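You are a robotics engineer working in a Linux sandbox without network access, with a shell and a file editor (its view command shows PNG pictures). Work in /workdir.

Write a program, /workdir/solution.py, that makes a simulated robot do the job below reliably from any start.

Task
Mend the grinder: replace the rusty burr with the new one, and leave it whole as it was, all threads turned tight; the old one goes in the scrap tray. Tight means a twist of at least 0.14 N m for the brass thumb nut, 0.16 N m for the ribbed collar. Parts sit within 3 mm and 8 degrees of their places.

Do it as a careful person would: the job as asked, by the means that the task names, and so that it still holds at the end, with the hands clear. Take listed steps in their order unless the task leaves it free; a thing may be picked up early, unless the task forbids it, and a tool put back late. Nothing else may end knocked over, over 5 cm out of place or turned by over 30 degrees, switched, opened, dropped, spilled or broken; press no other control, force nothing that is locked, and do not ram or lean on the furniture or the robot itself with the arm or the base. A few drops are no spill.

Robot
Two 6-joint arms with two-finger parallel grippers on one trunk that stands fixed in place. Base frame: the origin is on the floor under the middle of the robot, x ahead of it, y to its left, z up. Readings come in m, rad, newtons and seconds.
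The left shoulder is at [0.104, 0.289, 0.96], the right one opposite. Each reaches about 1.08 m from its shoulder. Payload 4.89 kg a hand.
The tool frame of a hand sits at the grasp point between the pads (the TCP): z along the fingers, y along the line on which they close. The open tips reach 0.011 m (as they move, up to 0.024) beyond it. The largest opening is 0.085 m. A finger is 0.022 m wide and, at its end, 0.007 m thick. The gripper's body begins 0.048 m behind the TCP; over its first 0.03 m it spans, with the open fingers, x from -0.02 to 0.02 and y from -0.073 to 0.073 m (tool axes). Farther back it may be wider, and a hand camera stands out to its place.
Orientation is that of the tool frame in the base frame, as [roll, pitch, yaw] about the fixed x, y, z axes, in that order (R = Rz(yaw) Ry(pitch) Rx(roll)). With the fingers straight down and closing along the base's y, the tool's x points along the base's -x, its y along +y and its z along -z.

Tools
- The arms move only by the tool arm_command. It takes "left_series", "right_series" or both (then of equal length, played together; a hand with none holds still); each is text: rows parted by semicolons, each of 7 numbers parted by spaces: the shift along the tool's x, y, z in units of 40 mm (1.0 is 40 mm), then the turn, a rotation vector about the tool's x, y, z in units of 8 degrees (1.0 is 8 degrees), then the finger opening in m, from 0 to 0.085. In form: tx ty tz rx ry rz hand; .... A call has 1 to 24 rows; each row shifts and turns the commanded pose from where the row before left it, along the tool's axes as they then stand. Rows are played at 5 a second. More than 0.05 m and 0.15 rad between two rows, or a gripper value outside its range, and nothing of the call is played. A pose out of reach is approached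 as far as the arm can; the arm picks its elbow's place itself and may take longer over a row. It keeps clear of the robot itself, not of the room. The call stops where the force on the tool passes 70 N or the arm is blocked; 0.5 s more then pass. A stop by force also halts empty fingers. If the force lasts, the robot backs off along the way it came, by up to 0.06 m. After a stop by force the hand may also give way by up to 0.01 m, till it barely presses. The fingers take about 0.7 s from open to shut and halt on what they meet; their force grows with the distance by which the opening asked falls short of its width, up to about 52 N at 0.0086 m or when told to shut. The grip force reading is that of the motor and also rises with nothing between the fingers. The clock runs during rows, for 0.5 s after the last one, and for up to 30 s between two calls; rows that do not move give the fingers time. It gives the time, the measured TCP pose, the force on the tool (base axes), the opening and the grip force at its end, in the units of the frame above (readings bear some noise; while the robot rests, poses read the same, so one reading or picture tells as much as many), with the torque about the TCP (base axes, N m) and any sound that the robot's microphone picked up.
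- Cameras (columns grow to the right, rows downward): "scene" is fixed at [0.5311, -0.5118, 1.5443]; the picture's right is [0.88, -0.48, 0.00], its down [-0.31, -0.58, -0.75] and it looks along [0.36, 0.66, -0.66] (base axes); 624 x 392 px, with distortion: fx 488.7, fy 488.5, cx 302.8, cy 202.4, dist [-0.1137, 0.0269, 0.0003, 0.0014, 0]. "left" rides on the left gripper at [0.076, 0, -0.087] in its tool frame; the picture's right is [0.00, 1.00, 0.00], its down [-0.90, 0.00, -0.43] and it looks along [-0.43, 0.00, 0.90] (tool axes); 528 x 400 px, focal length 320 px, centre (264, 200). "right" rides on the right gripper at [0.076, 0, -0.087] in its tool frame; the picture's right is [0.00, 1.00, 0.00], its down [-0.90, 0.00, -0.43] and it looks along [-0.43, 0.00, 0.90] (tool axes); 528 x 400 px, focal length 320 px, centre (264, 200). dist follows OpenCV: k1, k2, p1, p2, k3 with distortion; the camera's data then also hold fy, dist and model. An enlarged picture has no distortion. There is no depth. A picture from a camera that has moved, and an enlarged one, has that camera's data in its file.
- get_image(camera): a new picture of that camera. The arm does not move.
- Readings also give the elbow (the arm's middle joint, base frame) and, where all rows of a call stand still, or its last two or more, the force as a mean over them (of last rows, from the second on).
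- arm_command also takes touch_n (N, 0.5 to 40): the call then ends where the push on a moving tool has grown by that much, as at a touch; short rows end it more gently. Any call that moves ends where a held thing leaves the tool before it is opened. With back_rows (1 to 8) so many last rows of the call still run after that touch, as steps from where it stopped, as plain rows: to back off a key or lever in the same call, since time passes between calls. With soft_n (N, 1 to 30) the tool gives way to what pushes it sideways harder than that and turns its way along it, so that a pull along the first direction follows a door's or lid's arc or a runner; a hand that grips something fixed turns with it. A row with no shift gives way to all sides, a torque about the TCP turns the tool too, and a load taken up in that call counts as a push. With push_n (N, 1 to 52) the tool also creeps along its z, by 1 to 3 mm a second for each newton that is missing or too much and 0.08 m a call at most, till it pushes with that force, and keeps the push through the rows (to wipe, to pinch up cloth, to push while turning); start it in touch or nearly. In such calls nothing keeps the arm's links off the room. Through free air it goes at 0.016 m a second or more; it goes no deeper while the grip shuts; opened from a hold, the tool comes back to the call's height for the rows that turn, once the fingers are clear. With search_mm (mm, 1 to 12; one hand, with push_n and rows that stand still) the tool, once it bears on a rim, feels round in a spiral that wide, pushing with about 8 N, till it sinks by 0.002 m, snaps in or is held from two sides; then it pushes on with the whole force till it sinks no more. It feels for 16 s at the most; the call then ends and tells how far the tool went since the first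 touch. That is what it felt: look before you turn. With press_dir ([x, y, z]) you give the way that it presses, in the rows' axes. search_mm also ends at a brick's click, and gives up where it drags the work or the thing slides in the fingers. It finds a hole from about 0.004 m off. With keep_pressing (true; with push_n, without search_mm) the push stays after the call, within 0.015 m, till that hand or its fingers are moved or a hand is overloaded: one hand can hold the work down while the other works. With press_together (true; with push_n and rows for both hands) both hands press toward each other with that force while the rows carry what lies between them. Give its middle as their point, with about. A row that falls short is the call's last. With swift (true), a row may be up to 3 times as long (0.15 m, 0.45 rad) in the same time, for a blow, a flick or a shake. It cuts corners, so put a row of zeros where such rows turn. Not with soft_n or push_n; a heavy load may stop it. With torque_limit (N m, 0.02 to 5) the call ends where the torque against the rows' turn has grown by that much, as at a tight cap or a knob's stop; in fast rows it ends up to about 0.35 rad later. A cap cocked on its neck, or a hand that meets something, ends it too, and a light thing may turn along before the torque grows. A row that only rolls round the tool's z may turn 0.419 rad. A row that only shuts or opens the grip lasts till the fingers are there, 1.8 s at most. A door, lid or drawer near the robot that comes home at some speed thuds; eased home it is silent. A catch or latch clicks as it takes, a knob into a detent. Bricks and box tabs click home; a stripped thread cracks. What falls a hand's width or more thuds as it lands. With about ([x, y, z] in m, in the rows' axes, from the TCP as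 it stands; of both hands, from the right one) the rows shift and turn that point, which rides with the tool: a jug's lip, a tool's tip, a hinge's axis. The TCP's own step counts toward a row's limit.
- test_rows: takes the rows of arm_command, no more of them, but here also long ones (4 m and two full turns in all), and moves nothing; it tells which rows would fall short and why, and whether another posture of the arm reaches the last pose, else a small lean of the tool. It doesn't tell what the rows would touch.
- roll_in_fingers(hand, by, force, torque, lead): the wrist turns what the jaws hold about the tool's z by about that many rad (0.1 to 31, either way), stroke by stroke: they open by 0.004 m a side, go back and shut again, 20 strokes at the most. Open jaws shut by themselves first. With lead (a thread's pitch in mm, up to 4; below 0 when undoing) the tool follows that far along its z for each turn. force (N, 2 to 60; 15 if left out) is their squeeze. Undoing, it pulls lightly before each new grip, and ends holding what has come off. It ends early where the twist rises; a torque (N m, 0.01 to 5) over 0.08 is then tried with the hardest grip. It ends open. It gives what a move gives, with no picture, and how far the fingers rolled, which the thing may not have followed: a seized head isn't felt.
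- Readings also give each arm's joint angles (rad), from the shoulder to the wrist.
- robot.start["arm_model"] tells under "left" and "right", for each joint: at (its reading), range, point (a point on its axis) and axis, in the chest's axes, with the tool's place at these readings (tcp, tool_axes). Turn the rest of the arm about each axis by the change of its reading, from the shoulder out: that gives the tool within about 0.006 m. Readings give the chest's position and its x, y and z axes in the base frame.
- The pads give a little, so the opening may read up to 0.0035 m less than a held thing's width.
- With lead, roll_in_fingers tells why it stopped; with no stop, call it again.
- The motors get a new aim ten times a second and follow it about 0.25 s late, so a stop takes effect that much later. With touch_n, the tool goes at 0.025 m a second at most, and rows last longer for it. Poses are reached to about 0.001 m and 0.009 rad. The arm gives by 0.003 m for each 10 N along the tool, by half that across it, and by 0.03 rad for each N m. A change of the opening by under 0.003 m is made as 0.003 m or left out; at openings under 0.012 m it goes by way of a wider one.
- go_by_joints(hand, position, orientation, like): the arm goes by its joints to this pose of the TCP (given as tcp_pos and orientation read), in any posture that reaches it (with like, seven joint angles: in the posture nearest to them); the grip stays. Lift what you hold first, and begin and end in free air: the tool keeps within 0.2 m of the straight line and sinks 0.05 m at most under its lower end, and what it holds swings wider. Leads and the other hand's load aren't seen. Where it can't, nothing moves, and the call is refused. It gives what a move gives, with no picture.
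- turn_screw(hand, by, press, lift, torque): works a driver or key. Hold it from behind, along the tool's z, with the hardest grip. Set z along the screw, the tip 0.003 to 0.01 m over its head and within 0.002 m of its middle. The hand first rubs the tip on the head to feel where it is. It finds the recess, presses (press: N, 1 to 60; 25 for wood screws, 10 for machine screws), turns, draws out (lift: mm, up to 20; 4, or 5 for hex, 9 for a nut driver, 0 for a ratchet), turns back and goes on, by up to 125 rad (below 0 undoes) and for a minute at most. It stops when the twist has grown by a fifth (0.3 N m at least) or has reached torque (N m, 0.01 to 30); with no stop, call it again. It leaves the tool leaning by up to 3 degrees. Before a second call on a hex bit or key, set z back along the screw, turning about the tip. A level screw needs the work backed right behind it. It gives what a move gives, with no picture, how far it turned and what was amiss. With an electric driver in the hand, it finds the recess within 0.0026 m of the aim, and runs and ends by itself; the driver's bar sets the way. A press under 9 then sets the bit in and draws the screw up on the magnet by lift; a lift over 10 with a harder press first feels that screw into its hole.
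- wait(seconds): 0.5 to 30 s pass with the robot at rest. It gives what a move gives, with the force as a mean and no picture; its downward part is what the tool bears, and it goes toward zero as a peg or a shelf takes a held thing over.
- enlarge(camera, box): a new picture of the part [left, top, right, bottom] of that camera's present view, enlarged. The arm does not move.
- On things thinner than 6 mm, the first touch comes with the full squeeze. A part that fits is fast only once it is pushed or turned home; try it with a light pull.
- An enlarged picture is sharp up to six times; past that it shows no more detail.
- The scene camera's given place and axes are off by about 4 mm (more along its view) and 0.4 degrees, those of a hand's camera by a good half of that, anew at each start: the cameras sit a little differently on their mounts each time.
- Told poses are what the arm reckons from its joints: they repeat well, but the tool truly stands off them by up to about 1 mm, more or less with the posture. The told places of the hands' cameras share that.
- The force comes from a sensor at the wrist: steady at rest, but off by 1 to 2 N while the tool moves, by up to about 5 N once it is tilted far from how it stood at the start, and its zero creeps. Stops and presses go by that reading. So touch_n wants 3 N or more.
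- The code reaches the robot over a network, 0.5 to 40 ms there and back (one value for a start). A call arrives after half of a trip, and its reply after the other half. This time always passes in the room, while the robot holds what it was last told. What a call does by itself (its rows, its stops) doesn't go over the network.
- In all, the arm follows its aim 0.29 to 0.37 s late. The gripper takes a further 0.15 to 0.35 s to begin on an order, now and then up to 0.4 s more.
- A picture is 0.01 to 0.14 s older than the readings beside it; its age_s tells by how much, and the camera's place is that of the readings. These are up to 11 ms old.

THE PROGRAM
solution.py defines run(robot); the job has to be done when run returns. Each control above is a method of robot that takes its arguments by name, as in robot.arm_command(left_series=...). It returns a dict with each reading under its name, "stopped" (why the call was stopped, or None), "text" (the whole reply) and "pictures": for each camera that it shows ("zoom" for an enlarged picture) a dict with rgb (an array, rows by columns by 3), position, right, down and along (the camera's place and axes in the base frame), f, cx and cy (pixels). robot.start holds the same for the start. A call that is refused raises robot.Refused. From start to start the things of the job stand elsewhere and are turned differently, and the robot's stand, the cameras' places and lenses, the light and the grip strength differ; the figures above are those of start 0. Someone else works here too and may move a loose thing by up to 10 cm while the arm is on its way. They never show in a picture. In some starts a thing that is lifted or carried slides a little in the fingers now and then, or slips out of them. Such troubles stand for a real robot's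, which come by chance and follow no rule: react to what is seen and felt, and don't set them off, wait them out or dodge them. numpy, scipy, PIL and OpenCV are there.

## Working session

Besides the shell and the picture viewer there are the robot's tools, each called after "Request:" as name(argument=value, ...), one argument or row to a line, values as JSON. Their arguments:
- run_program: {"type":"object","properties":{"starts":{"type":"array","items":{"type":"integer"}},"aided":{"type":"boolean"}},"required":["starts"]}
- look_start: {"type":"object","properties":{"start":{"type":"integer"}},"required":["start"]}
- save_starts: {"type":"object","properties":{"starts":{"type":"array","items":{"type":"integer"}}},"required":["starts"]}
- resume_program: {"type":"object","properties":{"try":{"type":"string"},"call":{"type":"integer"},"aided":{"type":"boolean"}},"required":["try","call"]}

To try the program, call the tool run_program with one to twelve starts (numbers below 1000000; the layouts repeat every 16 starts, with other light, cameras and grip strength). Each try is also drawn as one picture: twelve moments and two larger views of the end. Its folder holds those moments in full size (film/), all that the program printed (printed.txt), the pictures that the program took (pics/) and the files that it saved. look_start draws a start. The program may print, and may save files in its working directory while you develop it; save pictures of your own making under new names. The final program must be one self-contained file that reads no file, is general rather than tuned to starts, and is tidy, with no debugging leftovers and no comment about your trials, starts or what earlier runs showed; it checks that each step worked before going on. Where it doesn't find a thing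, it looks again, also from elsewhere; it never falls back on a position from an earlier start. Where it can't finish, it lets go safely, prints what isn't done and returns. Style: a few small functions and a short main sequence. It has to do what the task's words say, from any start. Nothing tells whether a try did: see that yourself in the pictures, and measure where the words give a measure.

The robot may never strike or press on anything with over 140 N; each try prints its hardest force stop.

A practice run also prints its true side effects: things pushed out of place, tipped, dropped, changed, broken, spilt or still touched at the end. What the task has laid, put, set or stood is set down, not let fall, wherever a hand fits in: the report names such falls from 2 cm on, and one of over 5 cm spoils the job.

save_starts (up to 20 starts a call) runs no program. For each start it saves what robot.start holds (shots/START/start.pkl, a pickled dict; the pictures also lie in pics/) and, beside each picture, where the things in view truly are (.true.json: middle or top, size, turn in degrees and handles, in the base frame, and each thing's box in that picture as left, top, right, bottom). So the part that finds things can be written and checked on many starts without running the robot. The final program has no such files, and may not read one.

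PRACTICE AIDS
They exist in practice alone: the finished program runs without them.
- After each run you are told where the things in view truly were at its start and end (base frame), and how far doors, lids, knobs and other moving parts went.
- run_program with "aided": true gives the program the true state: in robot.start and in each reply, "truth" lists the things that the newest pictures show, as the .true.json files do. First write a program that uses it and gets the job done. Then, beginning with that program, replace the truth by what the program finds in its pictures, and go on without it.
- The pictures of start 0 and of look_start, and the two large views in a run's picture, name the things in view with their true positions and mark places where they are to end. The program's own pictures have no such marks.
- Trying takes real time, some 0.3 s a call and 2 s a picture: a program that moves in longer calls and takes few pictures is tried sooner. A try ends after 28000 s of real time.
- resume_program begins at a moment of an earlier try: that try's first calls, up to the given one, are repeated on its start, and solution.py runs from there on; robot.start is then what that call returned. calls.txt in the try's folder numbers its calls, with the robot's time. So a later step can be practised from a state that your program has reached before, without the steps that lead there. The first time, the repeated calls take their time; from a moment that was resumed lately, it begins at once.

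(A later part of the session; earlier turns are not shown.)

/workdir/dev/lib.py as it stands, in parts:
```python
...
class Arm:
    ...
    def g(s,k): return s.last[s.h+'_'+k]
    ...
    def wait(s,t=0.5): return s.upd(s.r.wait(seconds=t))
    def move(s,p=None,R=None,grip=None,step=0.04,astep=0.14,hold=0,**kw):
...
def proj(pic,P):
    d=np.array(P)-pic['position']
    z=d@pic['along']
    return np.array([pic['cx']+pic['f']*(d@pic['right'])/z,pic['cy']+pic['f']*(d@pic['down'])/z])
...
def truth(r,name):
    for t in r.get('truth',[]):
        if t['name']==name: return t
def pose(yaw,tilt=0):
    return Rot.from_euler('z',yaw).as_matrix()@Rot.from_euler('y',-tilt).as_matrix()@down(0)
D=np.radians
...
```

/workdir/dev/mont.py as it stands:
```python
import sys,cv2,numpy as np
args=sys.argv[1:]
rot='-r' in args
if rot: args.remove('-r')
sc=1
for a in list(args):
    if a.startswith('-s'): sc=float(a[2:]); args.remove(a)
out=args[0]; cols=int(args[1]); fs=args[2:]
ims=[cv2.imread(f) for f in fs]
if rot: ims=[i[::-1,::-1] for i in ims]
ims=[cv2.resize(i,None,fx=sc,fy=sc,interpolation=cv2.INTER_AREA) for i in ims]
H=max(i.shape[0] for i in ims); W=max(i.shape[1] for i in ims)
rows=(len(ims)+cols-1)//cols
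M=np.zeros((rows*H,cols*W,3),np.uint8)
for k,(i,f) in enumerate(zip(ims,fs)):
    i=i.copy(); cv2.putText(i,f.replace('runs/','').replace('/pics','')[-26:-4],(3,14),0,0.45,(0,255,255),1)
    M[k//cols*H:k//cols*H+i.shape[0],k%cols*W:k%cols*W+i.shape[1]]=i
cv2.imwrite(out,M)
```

```bash
cd /workdir; cat > dev/e1.py <<'EOF'
import pickle
def run(robot):
    G=np.array(truth(robot.start,'hopper lid')['centre']); B=np.array(truth(robot.start,'new burr')['centre'])
    base={'left':np.array([0.06,0.42,0]),'right':np.array([0.06,-0.42,0])}
    h='right' if np.linalg.norm((B-base['left'])[:2])>1.0 else 'left'
    o='left' if h=='right' else 'right'
    a=Arm(robot,h); b=Arm(robot,o); Z=np.array([0,0,1.])
    b.move([0.40,0.5 if o=='left' else -0.5,1.15])
    log=[]
    def keep(tag,r):
        k=list(r['pictures'])[0]
        log.append(dict(tag=tag,pic=r['pictures'][k],p=a.p,R=a.R,truth=r.get('truth'),op=a.g('opening'),keys=list(r)))
        return r['pictures'][k]
    def shot(tag,P,half):
        Rc=np.array([[0,1,0],[-0.9031,0,-0.4294],[-0.4294,0,0.9031]])
        pic=dict(position=a.p+a.R@[0.076,0,-0.087],right=a.R@Rc[0],down=a.R@Rc[1],along=a.R@Rc[2],f=320,cx=264,cy=200)
        u,v=proj(pic,P); u=np.clip(u,half*1.32,528-half*1.32); v=np.clip(v,half,400-half)
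        keep(tag,robot.enlarge(camera=h,box=[int(u-half*1.32),int(v-half),int(u+half*1.32),int(v+half)]))
    a.move([G[0]-0.27,G[1]-0.05,1.12],pose(0,D(12))); a.wait()
    keep('survey',robot.get_image(camera=h))
    shot('fingerL',a.p+a.R@[0,-0.043,0.005],50); shot('fingerR',a.p+a.R@[0,0.043,0.005],50)
    d=G-base[h]; yaw=np.arctan2(d[1],d[0])
    R=pose(yaw,D(20)); a.move(G+Z*0.014-R[:,2]*0.06,R); a.wait(); shot('lid',G,100)
    d=B-base[h]; yaw=np.arctan2(d[1],d[0]); far=np.linalg.norm(d[:2])>0.88; near=np.linalg.norm((B-G)[:2])<0.17
    T=B+Z*0.015
    R=pose(yaw,D(25)); a.move(np.array([*(T-R[:,2]*0.1)[:2],1.03]),R)
    a.move(T-R[:,2]*0.06,R); a.wait(); shot('burr',T,34)
    if not far and not near:
        for dy,dist in ((0,0.045),(90,0.045),(-90,0.045),(-90,0.13),(90,0.13)):
            R=pose(yaw+D(dy),0)
            if dy==-90 and dist<0.1 or dy==90 and dist>0.1: a.move(T+Z*dist,pose(yaw))
            a.move(T+Z*dist,R); a.wait(); shot('burr',T,34)
    pickle.dump(dict(hand=h,log=log,start=robot.start),open('data.pkl','wb'))
EOF
cat dev/lib.py dev/e1.py > solution.py
```

```text
(no output)
```

Request:
run_program(
  starts=[0,1,2,4,6,7,9,10,12,13,14,3],
  aided=true,
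)

```text
start 0: the program ran to its end; ended at 38 s after 30 calls; force stops 0; side effects: none; picture: runs/014_start0/film.png
truly, at the start (base frame, m): coffee grinder middle [0.891, 0.194, 0.808], turned -70.0 degrees; new burr middle [0.739, -0.005, 0.755], turned -120.0 degrees; bean hopper middle [0.896, 0.196, 0.899], turned -70.0 degrees; hopper lid middle [0.896, 0.196, 0.941], turned -70.0 degrees; ribbed collar middle [0.896, 0.196, 0.857], turned -70.0 degrees; scrap top [0.878, -0.025, 0.744], turned -46.0 degrees
truly, at the end (base frame, m): coffee grinder middle [0.891, 0.194, 0.808], turned -70.0 degrees; new burr middle [0.739, -0.005, 0.755], turned -120.0 degrees; bean hopper middle [0.896, 0.196, 0.899], turned -70.0 degrees; hopper lid middle [0.896, 0.196, 0.941], turned -70.0 degrees; ribbed collar middle [0.896, 0.196, 0.857], turned -70.0 degrees; scrap top [0.878, -0.025, 0.744], turned -46.0 degrees; scrap tray middle [0.878, -0.025, 0.751], turned -46.0 degrees; yellow carton middle [0.715, -0.195, 0.749], turned -86.0 degrees; green tape roll middle [0.797, -0.195, 0.749], turned -90.0 degrees; orange carton middle [0.875, -0.195, 0.749], turned -96.0 degrees; white connector strip middle [0.945, -0.195, 0.748], turned -82.0 degrees; spares box lid flap middle [0.83, -0.314, 0.741], turned to 0.0 degrees (shut 90.0, open 0.0); spares box left lid wing middle [0.73, -0.407, 0.741], turned to 0.0 degrees (shut 90.0, open 0.0); grinder leaflet middle [1.179, 0.047, 0.873], turned -99.0 degrees; spares box lid middle [0.83, -0.41, 0.741], turned to 0.0 degrees (shut 90.0, open 0.0)
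truly, parts that move: spares box lid flap turns from 90 (shut) to 0 (open) degrees: 0 at the start, 0 to 0 on the way, 0 at the end; spares box left lid wing turns from 90 (shut) to 0 (open) degrees: 0 at the start, 0 to 0 on the way, 0 at the end; spares box lid turns from 90 (shut) to 0 (open) degrees: 0 at the start, 0 to 0 on the way, 0 at the end

start 1: the program ran to its end; ended at 37 s after 30 calls; force stops 0; side effects: none; picture: runs/014_start1/film.png
truly, at the start (base frame, m): coffee grinder middle [0.848, 0.271, 0.808], turned -83.0 degrees; new burr middle [0.803, 0.032, 0.755], turned 155.0 degrees; bean hopper middle [0.853, 0.271, 0.899], turned -83.0 degrees; hopper lid middle [0.853, 0.271, 0.941], turned -83.0 degrees; ribbed collar middle [0.853, 0.271, 0.857], turned -83.0 degrees; scrap top [0.913, 0.081, 0.744], turned -109.0 degrees; yellow plug middle [0.836, 0.565, 0.746], turned -90.0 degrees; yellow plug middle [0.836, 0.605, 0.746], turned -90.0 degrees
truly, at the end (base frame, m): coffee grinder middle [0.848, 0.271, 0.808], turned -83.0 degrees; new burr middle [0.803, 0.032, 0.755], turned 155.0 degrees; bean hopper middle [0.853, 0.271, 0.899], turned -83.0 degrees; hopper lid middle [0.853, 0.271, 0.941], turned -83.0 degrees; ribbed collar middle [0.853, 0.271, 0.857], turned -83.0 degrees; scrap top [0.913, 0.081, 0.744], turned -109.0 degrees; scrap tray middle [0.913, 0.081, 0.751], turned -109.0 degrees; green tape roll middle [0.797, -0.145, 0.749], turned -90.0 degrees; orange carton middle [0.875, -0.145, 0.749], turned -96.0 degrees; yellow carton middle [0.715, -0.145, 0.749], turned -86.0 degrees; white connector strip middle [0.945, -0.145, 0.748], turned -82.0 degrees; spares box lid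 flap middle [0.83, -0.265, 0.741], turned to 0.0 degrees (shut 90.0, open 0.0); grinder leaflet middle [1.165, 0.08, 0.873], turned -91.0 degrees; spares box lid middle [0.83, -0.361, 0.741], turned to 0.0 degrees (shut 90.0, open 0.0); spares box left lid wing middle [0.729, -0.357, 0.741], turned to 0.0 degrees (shut 90.0, open 0.0); spares box right lid wing middle [0.93, -0.358, 0.741], turned to 0.0 degrees (shut 90.0, open 0.0)
truly, parts that move: spares box lid flap turns from 90 (shut) to 0 (open) degrees: 0 at the start, 0 to 0 on the way, 0 at the end; spares box left lid wing turns from 90 (shut) to 0 (open) degrees: 0 at the start, 0 to 0 on the way, 0 at the end; spares box lid turns from 90 (shut) to 0 (open) degrees: 0 at the start, 0 to 0 on the way, 0 at the end; spares box right lid wing turns from 90 (shut) to 0 (open) degrees: 0 at the start, 0 to 0 on the way, 0 at the end

start 2: the program ran to its end; ended at 13 s after 13 calls; force stops 0; side effects: none; picture: runs/014_start2/film.png
truly, at the start (base frame, m): coffee grinder middle [0.798, 0.004, 0.808], turned -94.0 degrees; new burr middle [0.957, -0.079, 0.755], turned 21.0 degrees; bean hopper middle [0.803, 0.004, 0.899], turned -94.0 degrees; hopper lid middle [0.803, 0.004, 0.941], turned -94.0 degrees; ribbed collar middle [0.803, 0.004, 0.857], turned -94.0 degrees; scrap top [0.94, -0.2, 0.744], turned -90.0 degrees; yellow carton middle [0.765, -0.345, 0.749], turned -86.0 degrees; green tape roll middle [0.847, -0.345, 0.749], turned -90.0 degrees; spares box left lid wing middle [0.78, -0.557, 0.741], turned to 0.0 degrees (shut 90.0, open 0.0)
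truly, at the end (base frame, m): coffee grinder middle [0.798, 0.004, 0.808], turned -94.0 degrees; new burr middle [0.957, -0.079, 0.755], turned 21.0 degrees; bean hopper middle [0.803, 0.004, 0.899], turned -94.0 degrees; hopper lid middle [0.803, 0.004, 0.941], turned -94.0 degrees; ribbed collar middle [0.803, 0.004, 0.857], turned -94.0 degrees; scrap top [0.94, -0.2, 0.744], turned -90.0 degrees; scrap tray middle [0.94, -0.2, 0.751], turned -90.0 degrees; grinder leaflet middle [1.16, -0.164, 0.873], turned -85.0 degrees; orange carton middle [0.925, -0.345, 0.749], turned -96.0 degrees; white connector strip middle [0.995, -0.345, 0.748], turned -82.0 degrees; green tape roll middle [0.847, -0.345, 0.749], turned -90.0 degrees; yellow carton middle [0.765, -0.345, 0.749], turned -86.0 degrees
truly, parts that move: spares box left lid wing turns from 90 (shut) to 0 (open) degrees: 0 at the start, 0 to 0 on the way, 0 at the end; spares box lid flap turns from 90 (shut) to 0 (open) degrees: 0 at the start, 0 to 0 on the way, 0 at the end

start 4: the program ran to its end; ended at 36 s after 30 calls; force stops 0; side effects: none; picture: runs/014_start4/film.png
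truly, at the start (base frame, m): coffee grinder middle [0.876, 0.076, 0.808], turned -107.0 degrees; new burr middle [0.721, -0.055, 0.755], turned -44.0 degrees; bean hopper middle [0.881, 0.075, 0.899], turned -107.0 degrees; hopper lid middle [0.881, 0.075, 0.941], turned -107.0 degrees; ribbed collar middle [0.881, 0.075, 0.857], turned -107.0 degrees; scrap top [0.841, -0.179, 0.744], turned -156.0 degrees
truly, at the end (base frame, m): coffee grinder middle [0.876, 0.076, 0.808], turned -107.0 degrees; new burr middle [0.721, -0.055, 0.755], turned -44.0 degrees; bean hopper middle [0.881, 0.075, 0.899], turned -107.0 degrees; hopper lid middle [0.881, 0.075, 0.941], turned -107.0 degrees; ribbed collar middle [0.881, 0.075, 0.857], turned -107.0 degrees; scrap top [0.841, -0.179, 0.744], turned -156.0 degrees; scrap tray middle [0.841, -0.179, 0.751], turned -156.0 degrees; yellow carton middle [0.715, -0.345, 0.749], turned -86.0 degrees; green tape roll middle [0.797, -0.345, 0.749], turned -90.0 degrees; orange carton middle [0.875, -0.345, 0.749], turned -96.0 degrees; white connector strip middle [0.945, -0.345, 0.748], turned -82.0 degrees; grinder leaflet middle [1.158, -0.139, 0.873], turned -79.0 degrees
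truly, parts that move: spares box lid flap turns from 90 (shut) to 0 (open) degrees: 0 at the start, 0 to 0 on the way, 0 at the end

start 6: the program ran to its end; ended at 37 s after 30 calls; force stops 0; side effects: none; picture: runs/014_start6/film.png
truly, at the start (base frame, m): coffee grinder middle [0.725, 0.242, 0.808], turned -137.0 degrees; new burr middle [0.581, 0.049, 0.755], turned 144.0 degrees; bean hopper middle [0.728, 0.238, 0.899], turned -137.0 degrees; hopper lid middle [0.728, 0.238, 0.941], turned -137.0 degrees; ribbed collar middle [0.728, 0.238, 0.857], turned -137.0 degrees; scrap top [0.79, 0.0, 0.744], turned -90.0 degrees; yellow plug middle [0.736, 0.565, 0.746], turned -90.0 degrees; yellow carton middle [0.615, -0.145, 0.749], turned -86.0 degrees; yellow plug middle [0.736, 0.605, 0.746], turned -90.0 degrees; purple plug middle [0.736, 0.64, 0.746], turned -90.0 degrees
truly, at the end (base frame, m): coffee grinder middle [0.725, 0.242, 0.808], turned -137.0 degrees; new burr middle [0.581, 0.049, 0.755], turned 144.0 degrees; bean hopper middle [0.728, 0.238, 0.899], turned -137.0 degrees; hopper lid middle [0.728, 0.238, 0.941], turned -137.0 degrees; ribbed collar middle [0.728, 0.238, 0.857], turned -137.0 degrees; scrap top [0.79, 0.0, 0.744], turned -90.0 degrees; yellow carton middle [0.615, -0.145, 0.749], turned -86.0 degrees; scrap tray middle [0.79, 0.0, 0.751], turned -90.0 degrees; green tape roll middle [0.697, -0.145, 0.749], turned -90.0 degrees; orange carton middle [0.775, -0.145, 0.749], turned -96.0 degrees; white connector strip middle [0.845, -0.145, 0.748], turned -82.0 degrees; spares box lid flap middle [0.73, -0.264, 0.741], turned to 0.0 degrees (shut 90.0, open 0.0); spares box left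 lid wing middle [0.63, -0.357, 0.741], turned to 0.0 degrees (shut 90.0, open 0.0)
truly, parts that move: spares box lid flap turns from 90 (shut) to 0 (open) degrees: 0 at the start, 0 to 0 on the way, 0 at the end; spares box left lid wing turns from 90 (shut) to 0 (open) degrees: 0 at the start, 0 to 0 on the way, 0 at the end; spares box lid turns from 90 (shut) to 0 (open) degrees: 0 at the start, 0 to 0 on the way, 0 at the end

start 7: the program ran to its end; ended at 39 s after 30 calls; force stops 0; side effects: none; picture: runs/014_start7/film.png
truly, at the start (base frame, m): coffee grinder middle [0.823, 0.256, 0.808], turned -112.0 degrees; new burr middle [0.63, -0.073, 0.755], turned 139.0 degrees; bean hopper middle [0.828, 0.254, 0.899], turned -112.0 degrees; hopper lid middle [0.828, 0.254, 0.941], turned -112.0 degrees; ribbed collar middle [0.828, 0.254, 0.857], turned -112.0 degrees; scrap top [0.722, -0.004, 0.744], turned -92.0 degrees; yellow carton middle [0.665, -0.145, 0.749], turned -86.0 degrees; scrap tray middle [0.722, -0.004, 0.751], turned -92.0 degrees
truly, at the end (base frame, m): coffee grinder middle [0.823, 0.256, 0.808], turned -112.0 degrees; new burr middle [0.63, -0.073, 0.755], turned 139.0 degrees; bean hopper middle [0.828, 0.254, 0.899], turned -112.0 degrees; hopper lid middle [0.828, 0.254, 0.941], turned -112.0 degrees; ribbed collar middle [0.828, 0.254, 0.857], turned -112.0 degrees; scrap top [0.722, -0.004, 0.744], turned -92.0 degrees; yellow carton middle [0.665, -0.145, 0.749], turned -86.0 degrees; scrap tray middle [0.722, -0.004, 0.751], turned -92.0 degrees; green tape roll middle [0.747, -0.145, 0.749], turned -90.0 degrees; orange carton middle [0.825, -0.145, 0.749], turned -96.0 degrees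; spares box lid flap middle [0.78, -0.265, 0.741], turned to 0.0 degrees (shut 90.0, open 0.0); white connector strip middle [0.895, -0.145, 0.748], turned -82.0 degrees; spares box left lid wing middle [0.679, -0.357, 0.741], turned to 0.0 degrees (shut 90.0, open 0.0); spares box lid middle [0.78, -0.361, 0.741], turned to 0.0 degrees (shut 90.0, open 0.0); spares box right lid wing middle [0.88, -0.358, 0.741], turned to 0.0 degrees (shut 90.0, open 0.0); spares box left back ear middle [0.669, -0.462, 0.741], turned to 0.0 degrees (shut 90.0, open 0.0)
truly, parts that move: spares box lid flap turns from 90 (shut) to 0 (open) degrees: 0 at the start, 0 to 0 on the way, 0 at the end; spares box left lid wing turns from 90 (shut) to 0 (open) degrees: 0 at the start, 0 to 0 on the way, 0 at the end; spares box lid turns from 90 (shut) to 0 (open) degrees: 0 at the start, 0 to 0 on the way, 0 at the end; spares box right lid wing turns from 90 (shut) to 0 (open) degrees: 0 at the start, 0 to 0 on the way, 0 at the end; spares box left back ear turns from 90 (shut) to 0 (open) degrees: 0 at the start, 0 to 0 on the way, 0 at the end

start 9: the program ran to its end; ended at 14 s after 13 calls; force stops 0; side effects: none; picture: runs/014_start9/film.png
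truly, at the start (base frame, m): coffee grinder middle [0.845, 0.178, 0.808], turned -63.0 degrees; new burr middle [0.821, -0.022, 0.755], turned -157.0 degrees; bean hopper middle [0.85, 0.18, 0.899], turned -63.0 degrees; hopper lid middle [0.85, 0.18, 0.941], turned -63.0 degrees; ribbed collar middle [0.85, 0.18, 0.857], turned -63.0 degrees; scrap top [0.969, -0.035, 0.744], turned 28.0 degrees
truly, at the end (base frame, m): coffee grinder middle [0.845, 0.178, 0.808], turned -63.0 degrees; new burr middle [0.821, -0.022, 0.755], turned -157.0 degrees; bean hopper middle [0.85, 0.18, 0.899], turned -63.0 degrees; hopper lid middle [0.85, 0.18, 0.941], turned -63.0 degrees; ribbed collar middle [0.85, 0.18, 0.857], turned -63.0 degrees; scrap top [0.969, -0.035, 0.744], turned 28.0 degrees; scrap tray middle [0.969, -0.035, 0.751], turned 28.0 degrees; yellow carton middle [0.815, -0.195, 0.749], turned -86.0 degrees; green tape roll middle [0.897, -0.195, 0.749], turned -90.0 degrees; orange carton middle [0.975, -0.195, 0.749], turned -96.0 degrees; white connector strip middle [1.045, -0.195, 0.748], turned -82.0 degrees; spares box lid flap middle [0.93, -0.315, 0.741], turned to 0.0 degrees (shut 90.0, open 0.0); spares box left lid wing middle [0.829, -0.408, 0.741], turned to 0.0 degrees (shut 90.0, open 0.0); spares box lid middle [0.93, -0.411, 0.741], turned to 0.0 degrees (shut 90.0, open 0.0); grinder leaflet middle [1.229, 0.113, 0.873], turned -80.0 degrees
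truly, parts that move: spares box lid flap turns from 90 (shut) to 0 (open) degrees: 0 at the start, 0 to 0 on the way, 0 at the end; spares box left lid wing turns from 90 (shut) to 0 (open) degrees: 0 at the start, 0 to 0 on the way, 0 at the end; spares box lid turns from 90 (shut) to 0 (open) degrees: 0 at the start, 0 to 0 on the way, 0 at the end

start 10: the program ran to its end; ended at 15 s after 13 calls; force stops 0; side effects: none; picture: runs/014_start10/film.png
truly, at the start (base frame, m): coffee grinder middle [0.707, 0.072, 0.808], turned -38.0 degrees; new burr middle [0.887, -0.046, 0.755], turned -64.0 degrees; bean hopper middle [0.71, 0.076, 0.899], turned -38.0 degrees; hopper lid middle [0.71, 0.076, 0.941], turned -38.0 degrees; ribbed collar middle [0.71, 0.076, 0.857], turned -38.0 degrees; scrap top [0.84, -0.15, 0.744], turned -90.0 degrees; yellow carton middle [0.665, -0.295, 0.749], turned -86.0 degrees; green tape roll middle [0.747, -0.295, 0.749], turned -90.0 degrees; yellow plug middle [0.786, 0.415, 0.746], turned -90.0 degrees; yellow plug middle [0.786, 0.455, 0.746], turned -90.0 degrees; purple plug middle [0.786, 0.49, 0.746], turned -90.0 degrees; orange carton middle [0.825, -0.295, 0.749], turned -96.0 degrees; scrap tray middle [0.84, -0.15, 0.751], turned -90.0 degrees; purple plug middle [0.786, 0.53, 0.746], turned -90.0 degrees; black plug middle [0.786, 0.564, 0.746], turned -90.0 degrees; spares box lid flap middle [0.78, -0.415, 0.741], turned to 0.0 degrees (shut 90.0, open 0.0)
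truly, at the end (base frame, m): coffee grinder middle [0.707, 0.072, 0.808], turned -38.0 degrees; new burr middle [0.887, -0.046, 0.755], turned -64.0 degrees; bean hopper middle [0.71, 0.076, 0.899], turned -38.0 degrees; hopper lid middle [0.71, 0.076, 0.941], turned -38.0 degrees; ribbed collar middle [0.71, 0.076, 0.857], turned -38.0 degrees; scrap top [0.84, -0.15, 0.744], turned -90.0 degrees; scrap tray middle [0.84, -0.15, 0.751], turned -90.0 degrees; grinder leaflet middle [1.076, -0.046, 0.873], turned -97.0 degrees; white connector strip middle [0.895, -0.295, 0.748], turned -82.0 degrees; orange carton middle [0.825, -0.295, 0.749], turned -96.0 degrees; green tape roll middle [0.747, -0.295, 0.749], turned -90.0 degrees; yellow carton middle [0.665, -0.295, 0.749], turned -86.0 degrees; spares box lid flap middle [0.78, -0.415, 0.741], turned to 0.0 degrees (shut 90.0, open 0.0)
truly, parts that move: spares box lid flap turns from 90 (shut) to 0 (open) degrees: 0 at the start, 0 to 0 on the way, 0 at the end

start 12: the program ran to its end; ended at 37 s after 30 calls; force stops 0; side effects: none; picture: runs/014_start12/film.png
truly, at the start (base frame, m): coffee grinder middle [0.804, 0.193, 0.808], turned -100.0 degrees; new burr middle [0.715, -0.043, 0.755], turned -92.0 degrees; bean hopper middle [0.809, 0.193, 0.899], turned -100.0 degrees; hopper lid middle [0.809, 0.193, 0.941], turned -100.0 degrees; ribbed collar middle [0.809, 0.193, 0.857], turned -100.0 degrees; scrap top [0.854, -0.055, 0.744], turned 177.0 degrees
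truly, at the end (base frame, m): coffee grinder middle [0.804, 0.193, 0.808], turned -100.0 degrees; new burr middle [0.715, -0.043, 0.755], turned -92.0 degrees; bean hopper middle [0.809, 0.193, 0.899], turned -100.0 degrees; hopper lid middle [0.809, 0.193, 0.941], turned -100.0 degrees; ribbed collar middle [0.809, 0.193, 0.857], turned -100.0 degrees; scrap top [0.854, -0.055, 0.744], turned 177.0 degrees; scrap tray middle [0.854, -0.055, 0.751], turned 177.0 degrees; yellow carton middle [0.715, -0.195, 0.749], turned -86.0 degrees; green tape roll middle [0.797, -0.195, 0.749], turned -90.0 degrees; orange carton middle [0.875, -0.195, 0.749], turned -96.0 degrees; white connector strip middle [0.945, -0.195, 0.748], turned -82.0 degrees; spares box lid flap middle [0.83, -0.315, 0.741], turned to 0.0 degrees (shut 90.0, open 0.0); grinder leaflet middle [1.089, 0.045, 0.873], turned -92.0 degrees; spares box left lid wing middle [0.729, -0.407, 0.741], turned to 0.0 degrees (shut 90.0, open 0.0); spares box lid middle [0.83, -0.411, 0.741], turned to 0.0 degrees (shut 90.0, open 0.0)
truly, parts that move: spares box lid flap turns from 90 (shut) to 0 (open) degrees: 0 at the start, 0 to 0 on the way, 0 at the end; spares box left lid wing turns from 90 (shut) to 0 (open) degrees: 0 at the start, 0 to 0 on the way, 0 at the end; spares box lid turns from 90 (shut) to 0 (open) degrees: 0 at the start, 0 to 0 on the way, 0 at the end; spares box right lid wing turns from 90 (shut) to 0 (open) degrees: 0 at the start, 0 to 0 on the way, 0 at the end

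start 13: the program ran to its end; ended at 37 s after 30 calls; force stops 0; side effects: none; picture: runs/014_start13/film.png
truly, at the start (base frame, m): coffee grinder middle [0.851, 0.075, 0.808], turned -87.0 degrees; new burr middle [0.686, -0.175, 0.755], turned 118.0 degrees; bean hopper middle [0.856, 0.076, 0.899], turned -87.0 degrees; hopper lid middle [0.856, 0.076, 0.941], turned -87.0 degrees; ribbed collar middle [0.856, 0.076, 0.857], turned -87.0 degrees; scrap top [0.657, 0.075, 0.744], turned 162.0 degrees; yellow carton middle [0.615, -0.245, 0.749], turned -86.0 degrees; green tape roll middle [0.697, -0.245, 0.749], turned -90.0 degrees
truly, at the end (base frame, m): coffee grinder middle [0.851, 0.075, 0.808], turned -87.0 degrees; new burr middle [0.686, -0.175, 0.755], turned 118.0 degrees; bean hopper middle [0.856, 0.076, 0.899], turned -87.0 degrees; hopper lid middle [0.856, 0.076, 0.941], turned -87.0 degrees; ribbed collar middle [0.856, 0.076, 0.857], turned -87.0 degrees; scrap top [0.657, 0.075, 0.744], turned 162.0 degrees; green tape roll middle [0.697, -0.245, 0.749], turned -90.0 degrees; yellow carton middle [0.615, -0.245, 0.749], turned -86.0 degrees; orange carton middle [0.775, -0.245, 0.749], turned -96.0 degrees; white connector strip middle [0.845, -0.245, 0.748], turned -82.0 degrees; spares box lid flap middle [0.73, -0.364, 0.741], turned to 0.0 degrees (shut 90.0, open 0.0); scrap tray middle [0.657, 0.075, 0.751], turned 162.0 degrees; spares box left lid wing middle [0.63, -0.457, 0.741], turned to 0.0 degrees (shut 90.0, open 0.0); spares box lid middle [0.73, -0.46, 0.741], turned to 0.0 degrees (shut 90.0, open 0.0); spares box right lid wing middle [0.83, -0.457, 0.741], turned to 0.0 degrees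 (shut 90.0, open 0.0); spares box back wall middle [0.73, -0.561, 0.741], turned to -0.0 degrees (shut 90.0, open 0.0)
truly, parts that move: spares box lid flap turns from 90 (shut) to 0 (open) degrees: 0 at the start, 0 to 0 on the way, 0 at the end; spares box left lid wing turns from 90 (shut) to 0 (open) degrees: 0 at the start, 0 to 0 on the way, 0 at the end; spares box lid turns from 90 (shut) to 0 (open) degrees: 0 at the start, 0 to 0 on the way, 0 at the end; spares box right lid wing turns from 90 (shut) to 0 (open) degrees: 0 at the start, 0 to 0 on the way, 0 at the end; spares box left back ear turns from 90 (shut) to 0 (open) degrees: 0 at the start, 0 to 0 on the way, 0 at the end; spares box back wall turns from 90 (shut) to 0 (open) degrees: -0 at the start, -0 to -0 on the way, -0 at the end

start 14: the program ran to its end; ended at 14 s after 13 calls; force stops 0; side effects: none; picture: runs/014_start14/film.png
truly, at the start (base frame, m): coffee grinder middle [0.891, 0.253, 0.808], turned -34.0 degrees; new burr middle [0.769, 0.205, 0.755], turned -162.0 degrees; bean hopper middle [0.893, 0.258, 0.899], turned -34.0 degrees; hopper lid middle [0.893, 0.258, 0.941], turned -34.0 degrees; ribbed collar middle [0.893, 0.258, 0.857], turned -34.0 degrees; scrap top [0.89, 0.0, 0.744], turned -90.0 degrees
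truly, at the end (base frame, m): coffee grinder middle [0.891, 0.253, 0.808], turned -34.0 degrees; new burr middle [0.769, 0.205, 0.755], turned -162.0 degrees; bean hopper middle [0.893, 0.258, 0.899], turned -34.0 degrees; hopper lid middle [0.893, 0.258, 0.941], turned -34.0 degrees; ribbed collar middle [0.893, 0.258, 0.857], turned -34.0 degrees; scrap top [0.89, 0.0, 0.744], turned -90.0 degrees; scrap tray middle [0.89, 0.0, 0.751], turned -90.0 degrees; yellow carton middle [0.715, -0.145, 0.749], turned -86.0 degrees; green tape roll middle [0.797, -0.145, 0.749], turned -90.0 degrees; yellow plug middle [0.836, 0.565, 0.746], turned -90.0 degrees; orange carton middle [0.875, -0.145, 0.749], turned -96.0 degrees; grinder leaflet middle [1.138, 0.134, 0.873], turned -97.0 degrees; yellow plug middle [0.836, 0.605, 0.746], turned -90.0 degrees; white connector strip middle [0.945, -0.145, 0.748], turned -82.0 degrees; yellow lead middle [0.969, 0.585, 0.742]; purple plug middle [0.836, 0.64, 0.746], turned -90.0 degrees

start 3: the program ran to its end; ended at 13 s after 13 calls; force stops 0; side effects: none; picture: runs/014_start3/film.png
truly, at the start (base frame, m): coffee grinder middle [0.646, 0.035, 0.808], turned -115.0 degrees; new burr middle [0.785, 0.119, 0.755], turned 25.0 degrees; bean hopper middle [0.651, 0.032, 0.899], turned -115.0 degrees; hopper lid middle [0.651, 0.032, 0.941], turned -115.0 degrees; ribbed collar middle [0.651, 0.032, 0.857], turned -115.0 degrees; scrap top [0.79, -0.15, 0.744], turned -90.0 degrees
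truly, at the end (base frame, m): coffee grinder middle [0.646, 0.035, 0.808], turned -115.0 degrees; new burr middle [0.785, 0.119, 0.755], turned 25.0 degrees; bean hopper middle [0.651, 0.032, 0.899], turned -115.0 degrees; hopper lid middle [0.651, 0.032, 0.941], turned -115.0 degrees; ribbed collar middle [0.651, 0.032, 0.857], turned -115.0 degrees; scrap top [0.79, -0.15, 0.744], turned -90.0 degrees; scrap tray middle [0.79, -0.15, 0.751], turned -90.0 degrees; yellow plug middle [0.736, 0.415, 0.746], turned -90.0 degrees; yellow lead middle [0.869, 0.435, 0.742]; yellow plug middle [0.736, 0.455, 0.746], turned -90.0 degrees; grinder leaflet middle [1.061, -0.082, 0.873], turned -106.0 degrees; purple plug middle [0.736, 0.49, 0.746], turned -90.0 degrees; purple lead middle [0.869, 0.51, 0.742]; orange carton middle [0.775, -0.295, 0.749], turned -96.0 degrees; green tape roll middle [0.697, -0.295, 0.749], turned -90.0 degrees; white connector strip middle [0.845, -0.295, 0.748], turned -82.0 degrees
```

```bash
cd /workdir; ls -d runs/*; ls -la runs/014*/ 
```

```text
runs/002_start0
runs/003_start0
runs/004_start0
runs/005_start0
runs/006_start0
runs/007_start0
runs/008_start0
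runs/009_start0
runs/010_start0
runs/011_start0
runs/012_start0
runs/013_start0
runs/014_start0
runs/014_start1
runs/014_start10
runs/014_start12
runs/014_start13
runs/014_start14
runs/014_start2
runs/014_start3
runs/014_start4
runs/014_start6
runs/014_start7
runs/014_start9
runs/014_start0/:
total 9356
drwxr-xr-x  4 agent agent    4096 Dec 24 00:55 .
drwxr-xr-x 26 agent agent    4096 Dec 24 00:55 ..
-rw-r--r--  1 agent agent     548 Jan  1  1970 calls.txt
-rw-r--r--  1 agent agent 8367257 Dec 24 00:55 data.pkl
drwxr-xr-x  2 agent agent    4096 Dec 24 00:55 film
-rw-r--r--  1 agent agent 1181589 Jan  1  1970 film.png
drwxr-xr-x  2 agent agent    4096 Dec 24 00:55 pics
-rw-r--r--  1 agent agent       0 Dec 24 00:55 printed.txt
-rw-r--r--  1 agent agent    5747 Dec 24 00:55 solution.py

runs/014_start1/:
total 9356
drwxr-xr-x  4 agent agent    4096 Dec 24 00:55 .
drwxr-xr-x 26 agent agent    4096 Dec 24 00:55 ..
-rw-r--r--  1 agent agent     548 Jan  1  1970 calls.txt
-rw-r--r--  1 agent agent 8369126 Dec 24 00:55 data.pkl
drwxr-xr-x  2 agent agent    4096 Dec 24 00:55 film
-rw-r--r--  1 agent agent 1177218 Jan  1  1970 film.png
drwxr-xr-x  2 agent agent    4096 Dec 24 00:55 pics
-rw-r--r--  1 agent agent       0 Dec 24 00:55 printed.txt
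-rw-r--r--  1 agent agent    5747 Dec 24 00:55 solution.py

runs/014_start10/:
total 5600
drwxr-xr-x  4 agent agent    4096 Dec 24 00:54 .
drwxr-xr-x 26 agent agent    4096 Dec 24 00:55 ..
-rw-r--r--  1 agent agent     231 Jan  1  1970 calls.txt
-rw-r--r--  1 agent agent 5185036 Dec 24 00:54 data.pkl
drwxr-xr-x  2 agent agent    4096 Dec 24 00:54 film
-rw-r--r--  1 agent agent  517279 Jan  1  1970 film.png
drwxr-xr-x  2 agent agent    4096 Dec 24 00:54 pics
-rw-r--r--  1 agent agent       0 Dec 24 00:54 printed.txt
-rw-r--r--  1 agent agent    5747 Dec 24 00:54 solution.py

runs/014_start12/:
total 9336
drwxr-xr-x  4 agent agent    4096 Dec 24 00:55 .
drwxr-xr-x 26 agent agent    4096 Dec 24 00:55 ..
-rw-r--r--  1 agent agent     548 Jan  1  1970 calls.txt
-rw-r--r--  1 agent agent 8367921 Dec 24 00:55 data.pkl
drwxr-xr-x  2 agent agent    4096 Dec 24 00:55 film
-rw-r--r--  1 agent agent 1163158 Jan  1  1970 film.png
drwxr-xr-x  2 agent agent    4096 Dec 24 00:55 pics
-rw-r--r--  1 agent agent       0 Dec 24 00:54 printed.txt
-rw-r--r--  1 agent agent    5747 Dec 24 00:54 solution.py

runs/014_start13/:
total 9324
drwxr-xr-x  4 agent agent    4096 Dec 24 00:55 .
drwxr-xr-x 26 agent agent    4096 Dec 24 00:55 ..
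-rw-r--r--  1 agent agent     548 Jan  1  1970 calls.txt
-rw-r--r--  1 agent agent 8369787 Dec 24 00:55 data.pkl
drwxr-xr-x  2 agent agent    4096 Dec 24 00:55 film
-rw-r--r--  1 agent agent 1145738 Jan  1  1970 film.png
drwxr-xr-x  2 agent agent    4096 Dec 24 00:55 pics
-rw-r--r--  1 agent agent       0 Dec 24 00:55 printed.txt
-rw-r--r--  1 agent agent    5747 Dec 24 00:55 solution.py

runs/014_start14/:
total 6200
drwxr-xr-x  4 agent agent    4096 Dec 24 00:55 .
drwxr-xr-x 26 agent agent    4096 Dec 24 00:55 ..
-rw-r--r--  1 agent agent     229 Jan  1  1970 calls.txt
-rw-r--r--  1 agent agent 5184223 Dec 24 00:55 data.pkl
drwxr-xr-x  2 agent agent    4096 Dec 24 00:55 film
-rw-r--r--  1 agent agent 1131680 Jan  1  1970 film.png
drwxr-xr-x  2 agent agent    4096 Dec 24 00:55 pics
-rw-r--r--  1 agent agent       0 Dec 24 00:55 printed.txt
-rw-r--r--  1 agent agent    5747 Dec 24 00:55 solution.py

runs/014_start2/:
total 6180
drwxr-xr-x  4 agent agent    4096 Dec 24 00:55 .
drwxr-xr-x 26 agent agent    4096 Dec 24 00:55 ..
-rw-r--r--  1 agent agent     229 Jan  1  1970 calls.txt
-rw-r--r--  1 agent agent 5184175 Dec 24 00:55 data.pkl
drwxr-xr-x  2 agent agent    4096 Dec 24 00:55 film
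-rw-r--r--  1 agent agent 1110017 Jan  1  1970 film.png
drwxr-xr-x  2 agent agent    4096 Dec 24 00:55 pics
-rw-r--r--  1 agent agent       0 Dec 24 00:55 printed.txt
-rw-r--r--  1 agent agent    5747 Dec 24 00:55 solution.py

runs/014_start3/:
total 6176
drwxr-xr-x  4 agent agent    4096 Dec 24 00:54 .
drwxr-xr-x 26 agent agent    4096 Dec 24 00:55 ..
-rw-r--r--  1 agent agent     229 Jan  1  1970 calls.txt
-rw-r--r--  1 agent agent 5183937 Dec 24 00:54 data.pkl
drwxr-xr-x  2 agent agent    4096 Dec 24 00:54 film
-rw-r--r--  1 agent agent 1109924 Jan  1  1970 film.png
drwxr-xr-x  2 agent agent    4096 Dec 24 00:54 pics
-rw-r--r--  1 agent agent       0 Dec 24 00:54 printed.txt
-rw-r--r--  1 agent agent    5747 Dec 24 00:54 solution.py

runs/014_start4/:
total 9388
drwxr-xr-x  4 agent agent    4096 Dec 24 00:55 .
drwxr-xr-x 26 agent agent    4096 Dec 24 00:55 ..
-rw-r--r--  1 agent agent     548 Jan  1  1970 calls.txt
-rw-r--r--  1 agent agent 8364669 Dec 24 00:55 data.pkl
drwxr-xr-x  2 agent agent    4096 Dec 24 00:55 film
-rw-r--r--  1 agent agent 1215499 Jan  1  1970 film.png
drwxr-xr-x  2 agent agent    4096 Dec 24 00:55 pics
-rw-r--r--  1 agent agent       0 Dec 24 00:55 printed.txt
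-rw-r--r--  1 agent agent    5747 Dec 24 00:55 solution.py

runs/014_start6/:
total 9344
drwxr-xr-x  4 agent agent    4096 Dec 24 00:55 .
drwxr-xr-x 26 agent agent    4096 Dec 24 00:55 ..
-rw-r--r--  1 agent agent     548 Jan  1  1970 calls.txt
-rw-r--r--  1 agent agent 8366320 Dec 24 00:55 data.pkl
drwxr-xr-x  2 agent agent    4096 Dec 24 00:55 film
-rw-r--r--  1 agent agent 1167512 Jan  1  1970 film.png
drwxr-xr-x  2 agent agent    4096 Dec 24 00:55 pics
-rw-r--r--  1 agent agent       0 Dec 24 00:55 printed.txt
-rw-r--r--  1 agent agent    5747 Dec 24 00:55 solution.py

runs/014_start7/:
total 9380
drwxr-xr-x  4 agent agent    4096 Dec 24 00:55 .
drwxr-xr-x 26 agent agent    4096 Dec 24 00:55 ..
-rw-r--r--  1 agent agent     548 Jan  1  1970 calls.txt
-rw-r--r--  1 agent agent 8369673 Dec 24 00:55 data.pkl
drwxr-xr-x  2 agent agent    4096 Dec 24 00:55 film
-rw-r--r--  1 agent agent 1202828 Jan  1  1970 film.png
drwxr-xr-x  2 agent agent    4096 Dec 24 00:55 pics
-rw-r--r--  1 agent agent       0 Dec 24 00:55 printed.txt
-rw-r--r--  1 agent agent    5747 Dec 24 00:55 solution.py

runs/014_start9/:
total 6212
drwxr-xr-x  4 agent agent    4096 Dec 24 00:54 .
drwxr-xr-x 26 agent agent    4096 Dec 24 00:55 ..
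-rw-r--r--  1 agent agent     229 Jan  1  1970 calls.txt
-rw-r--r--  1 agent agent 5183910 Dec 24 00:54 data.pkl
drwxr-xr-x  2 agent agent    4096 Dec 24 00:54 film
-rw-r--r--  1 agent agent 1145867 Jan  1  1970 film.png
drwxr-xr-x  2 agent agent    4096 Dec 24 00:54 pics
-rw-r--r--  1 agent agent       0 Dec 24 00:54 printed.txt
-rw-r--r--  1 agent agent    5747 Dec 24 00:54 solution.py
```

```bash
cd /workdir; ls runs/014_start0/pics | grep png | tr '\n' ' '; python3 dev/mont.py -s0.72 dev/o.png 4 runs/014_start*/pics/00[1-9]_{left,right}.png 2>/dev/null || python3 dev/mont.py -s0.72 dev/o.png 4 $(ls runs/014_start*/pics/00[1-9]_*t.png); python3 - <<'EOF'
import pickle,cv2,numpy as np
rows=[]
for s in (0,14,13):
    d=pickle.load(open(f'runs/014_start{s}/data.pkl','rb'))
    rows.append(np.hstack([l['pic']['rgb'][:,:,::-1] for l in d['log'][1:5]]))
print(d['log'][1]['keys'])
cv2.imwrite('dev/o2.png',cv2.resize(np.vstack(rows),None,fx=0.72,fy=0.72,interpolation=cv2.INTER_AREA))
EOF
```

```text
000_left.png 000_right.png 000_scene.png 005_left.png 006_zoom.png 007_zoom.png 010_zoom.png 015_zoom.png 019_zoom.png 022_zoom.png 027_zoom.png 031_zoom.png 036_zoom.png ['stopped', 'text', '4.00 times; it has an f, cx and cy of its own', 'truth', 'pictures']
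```

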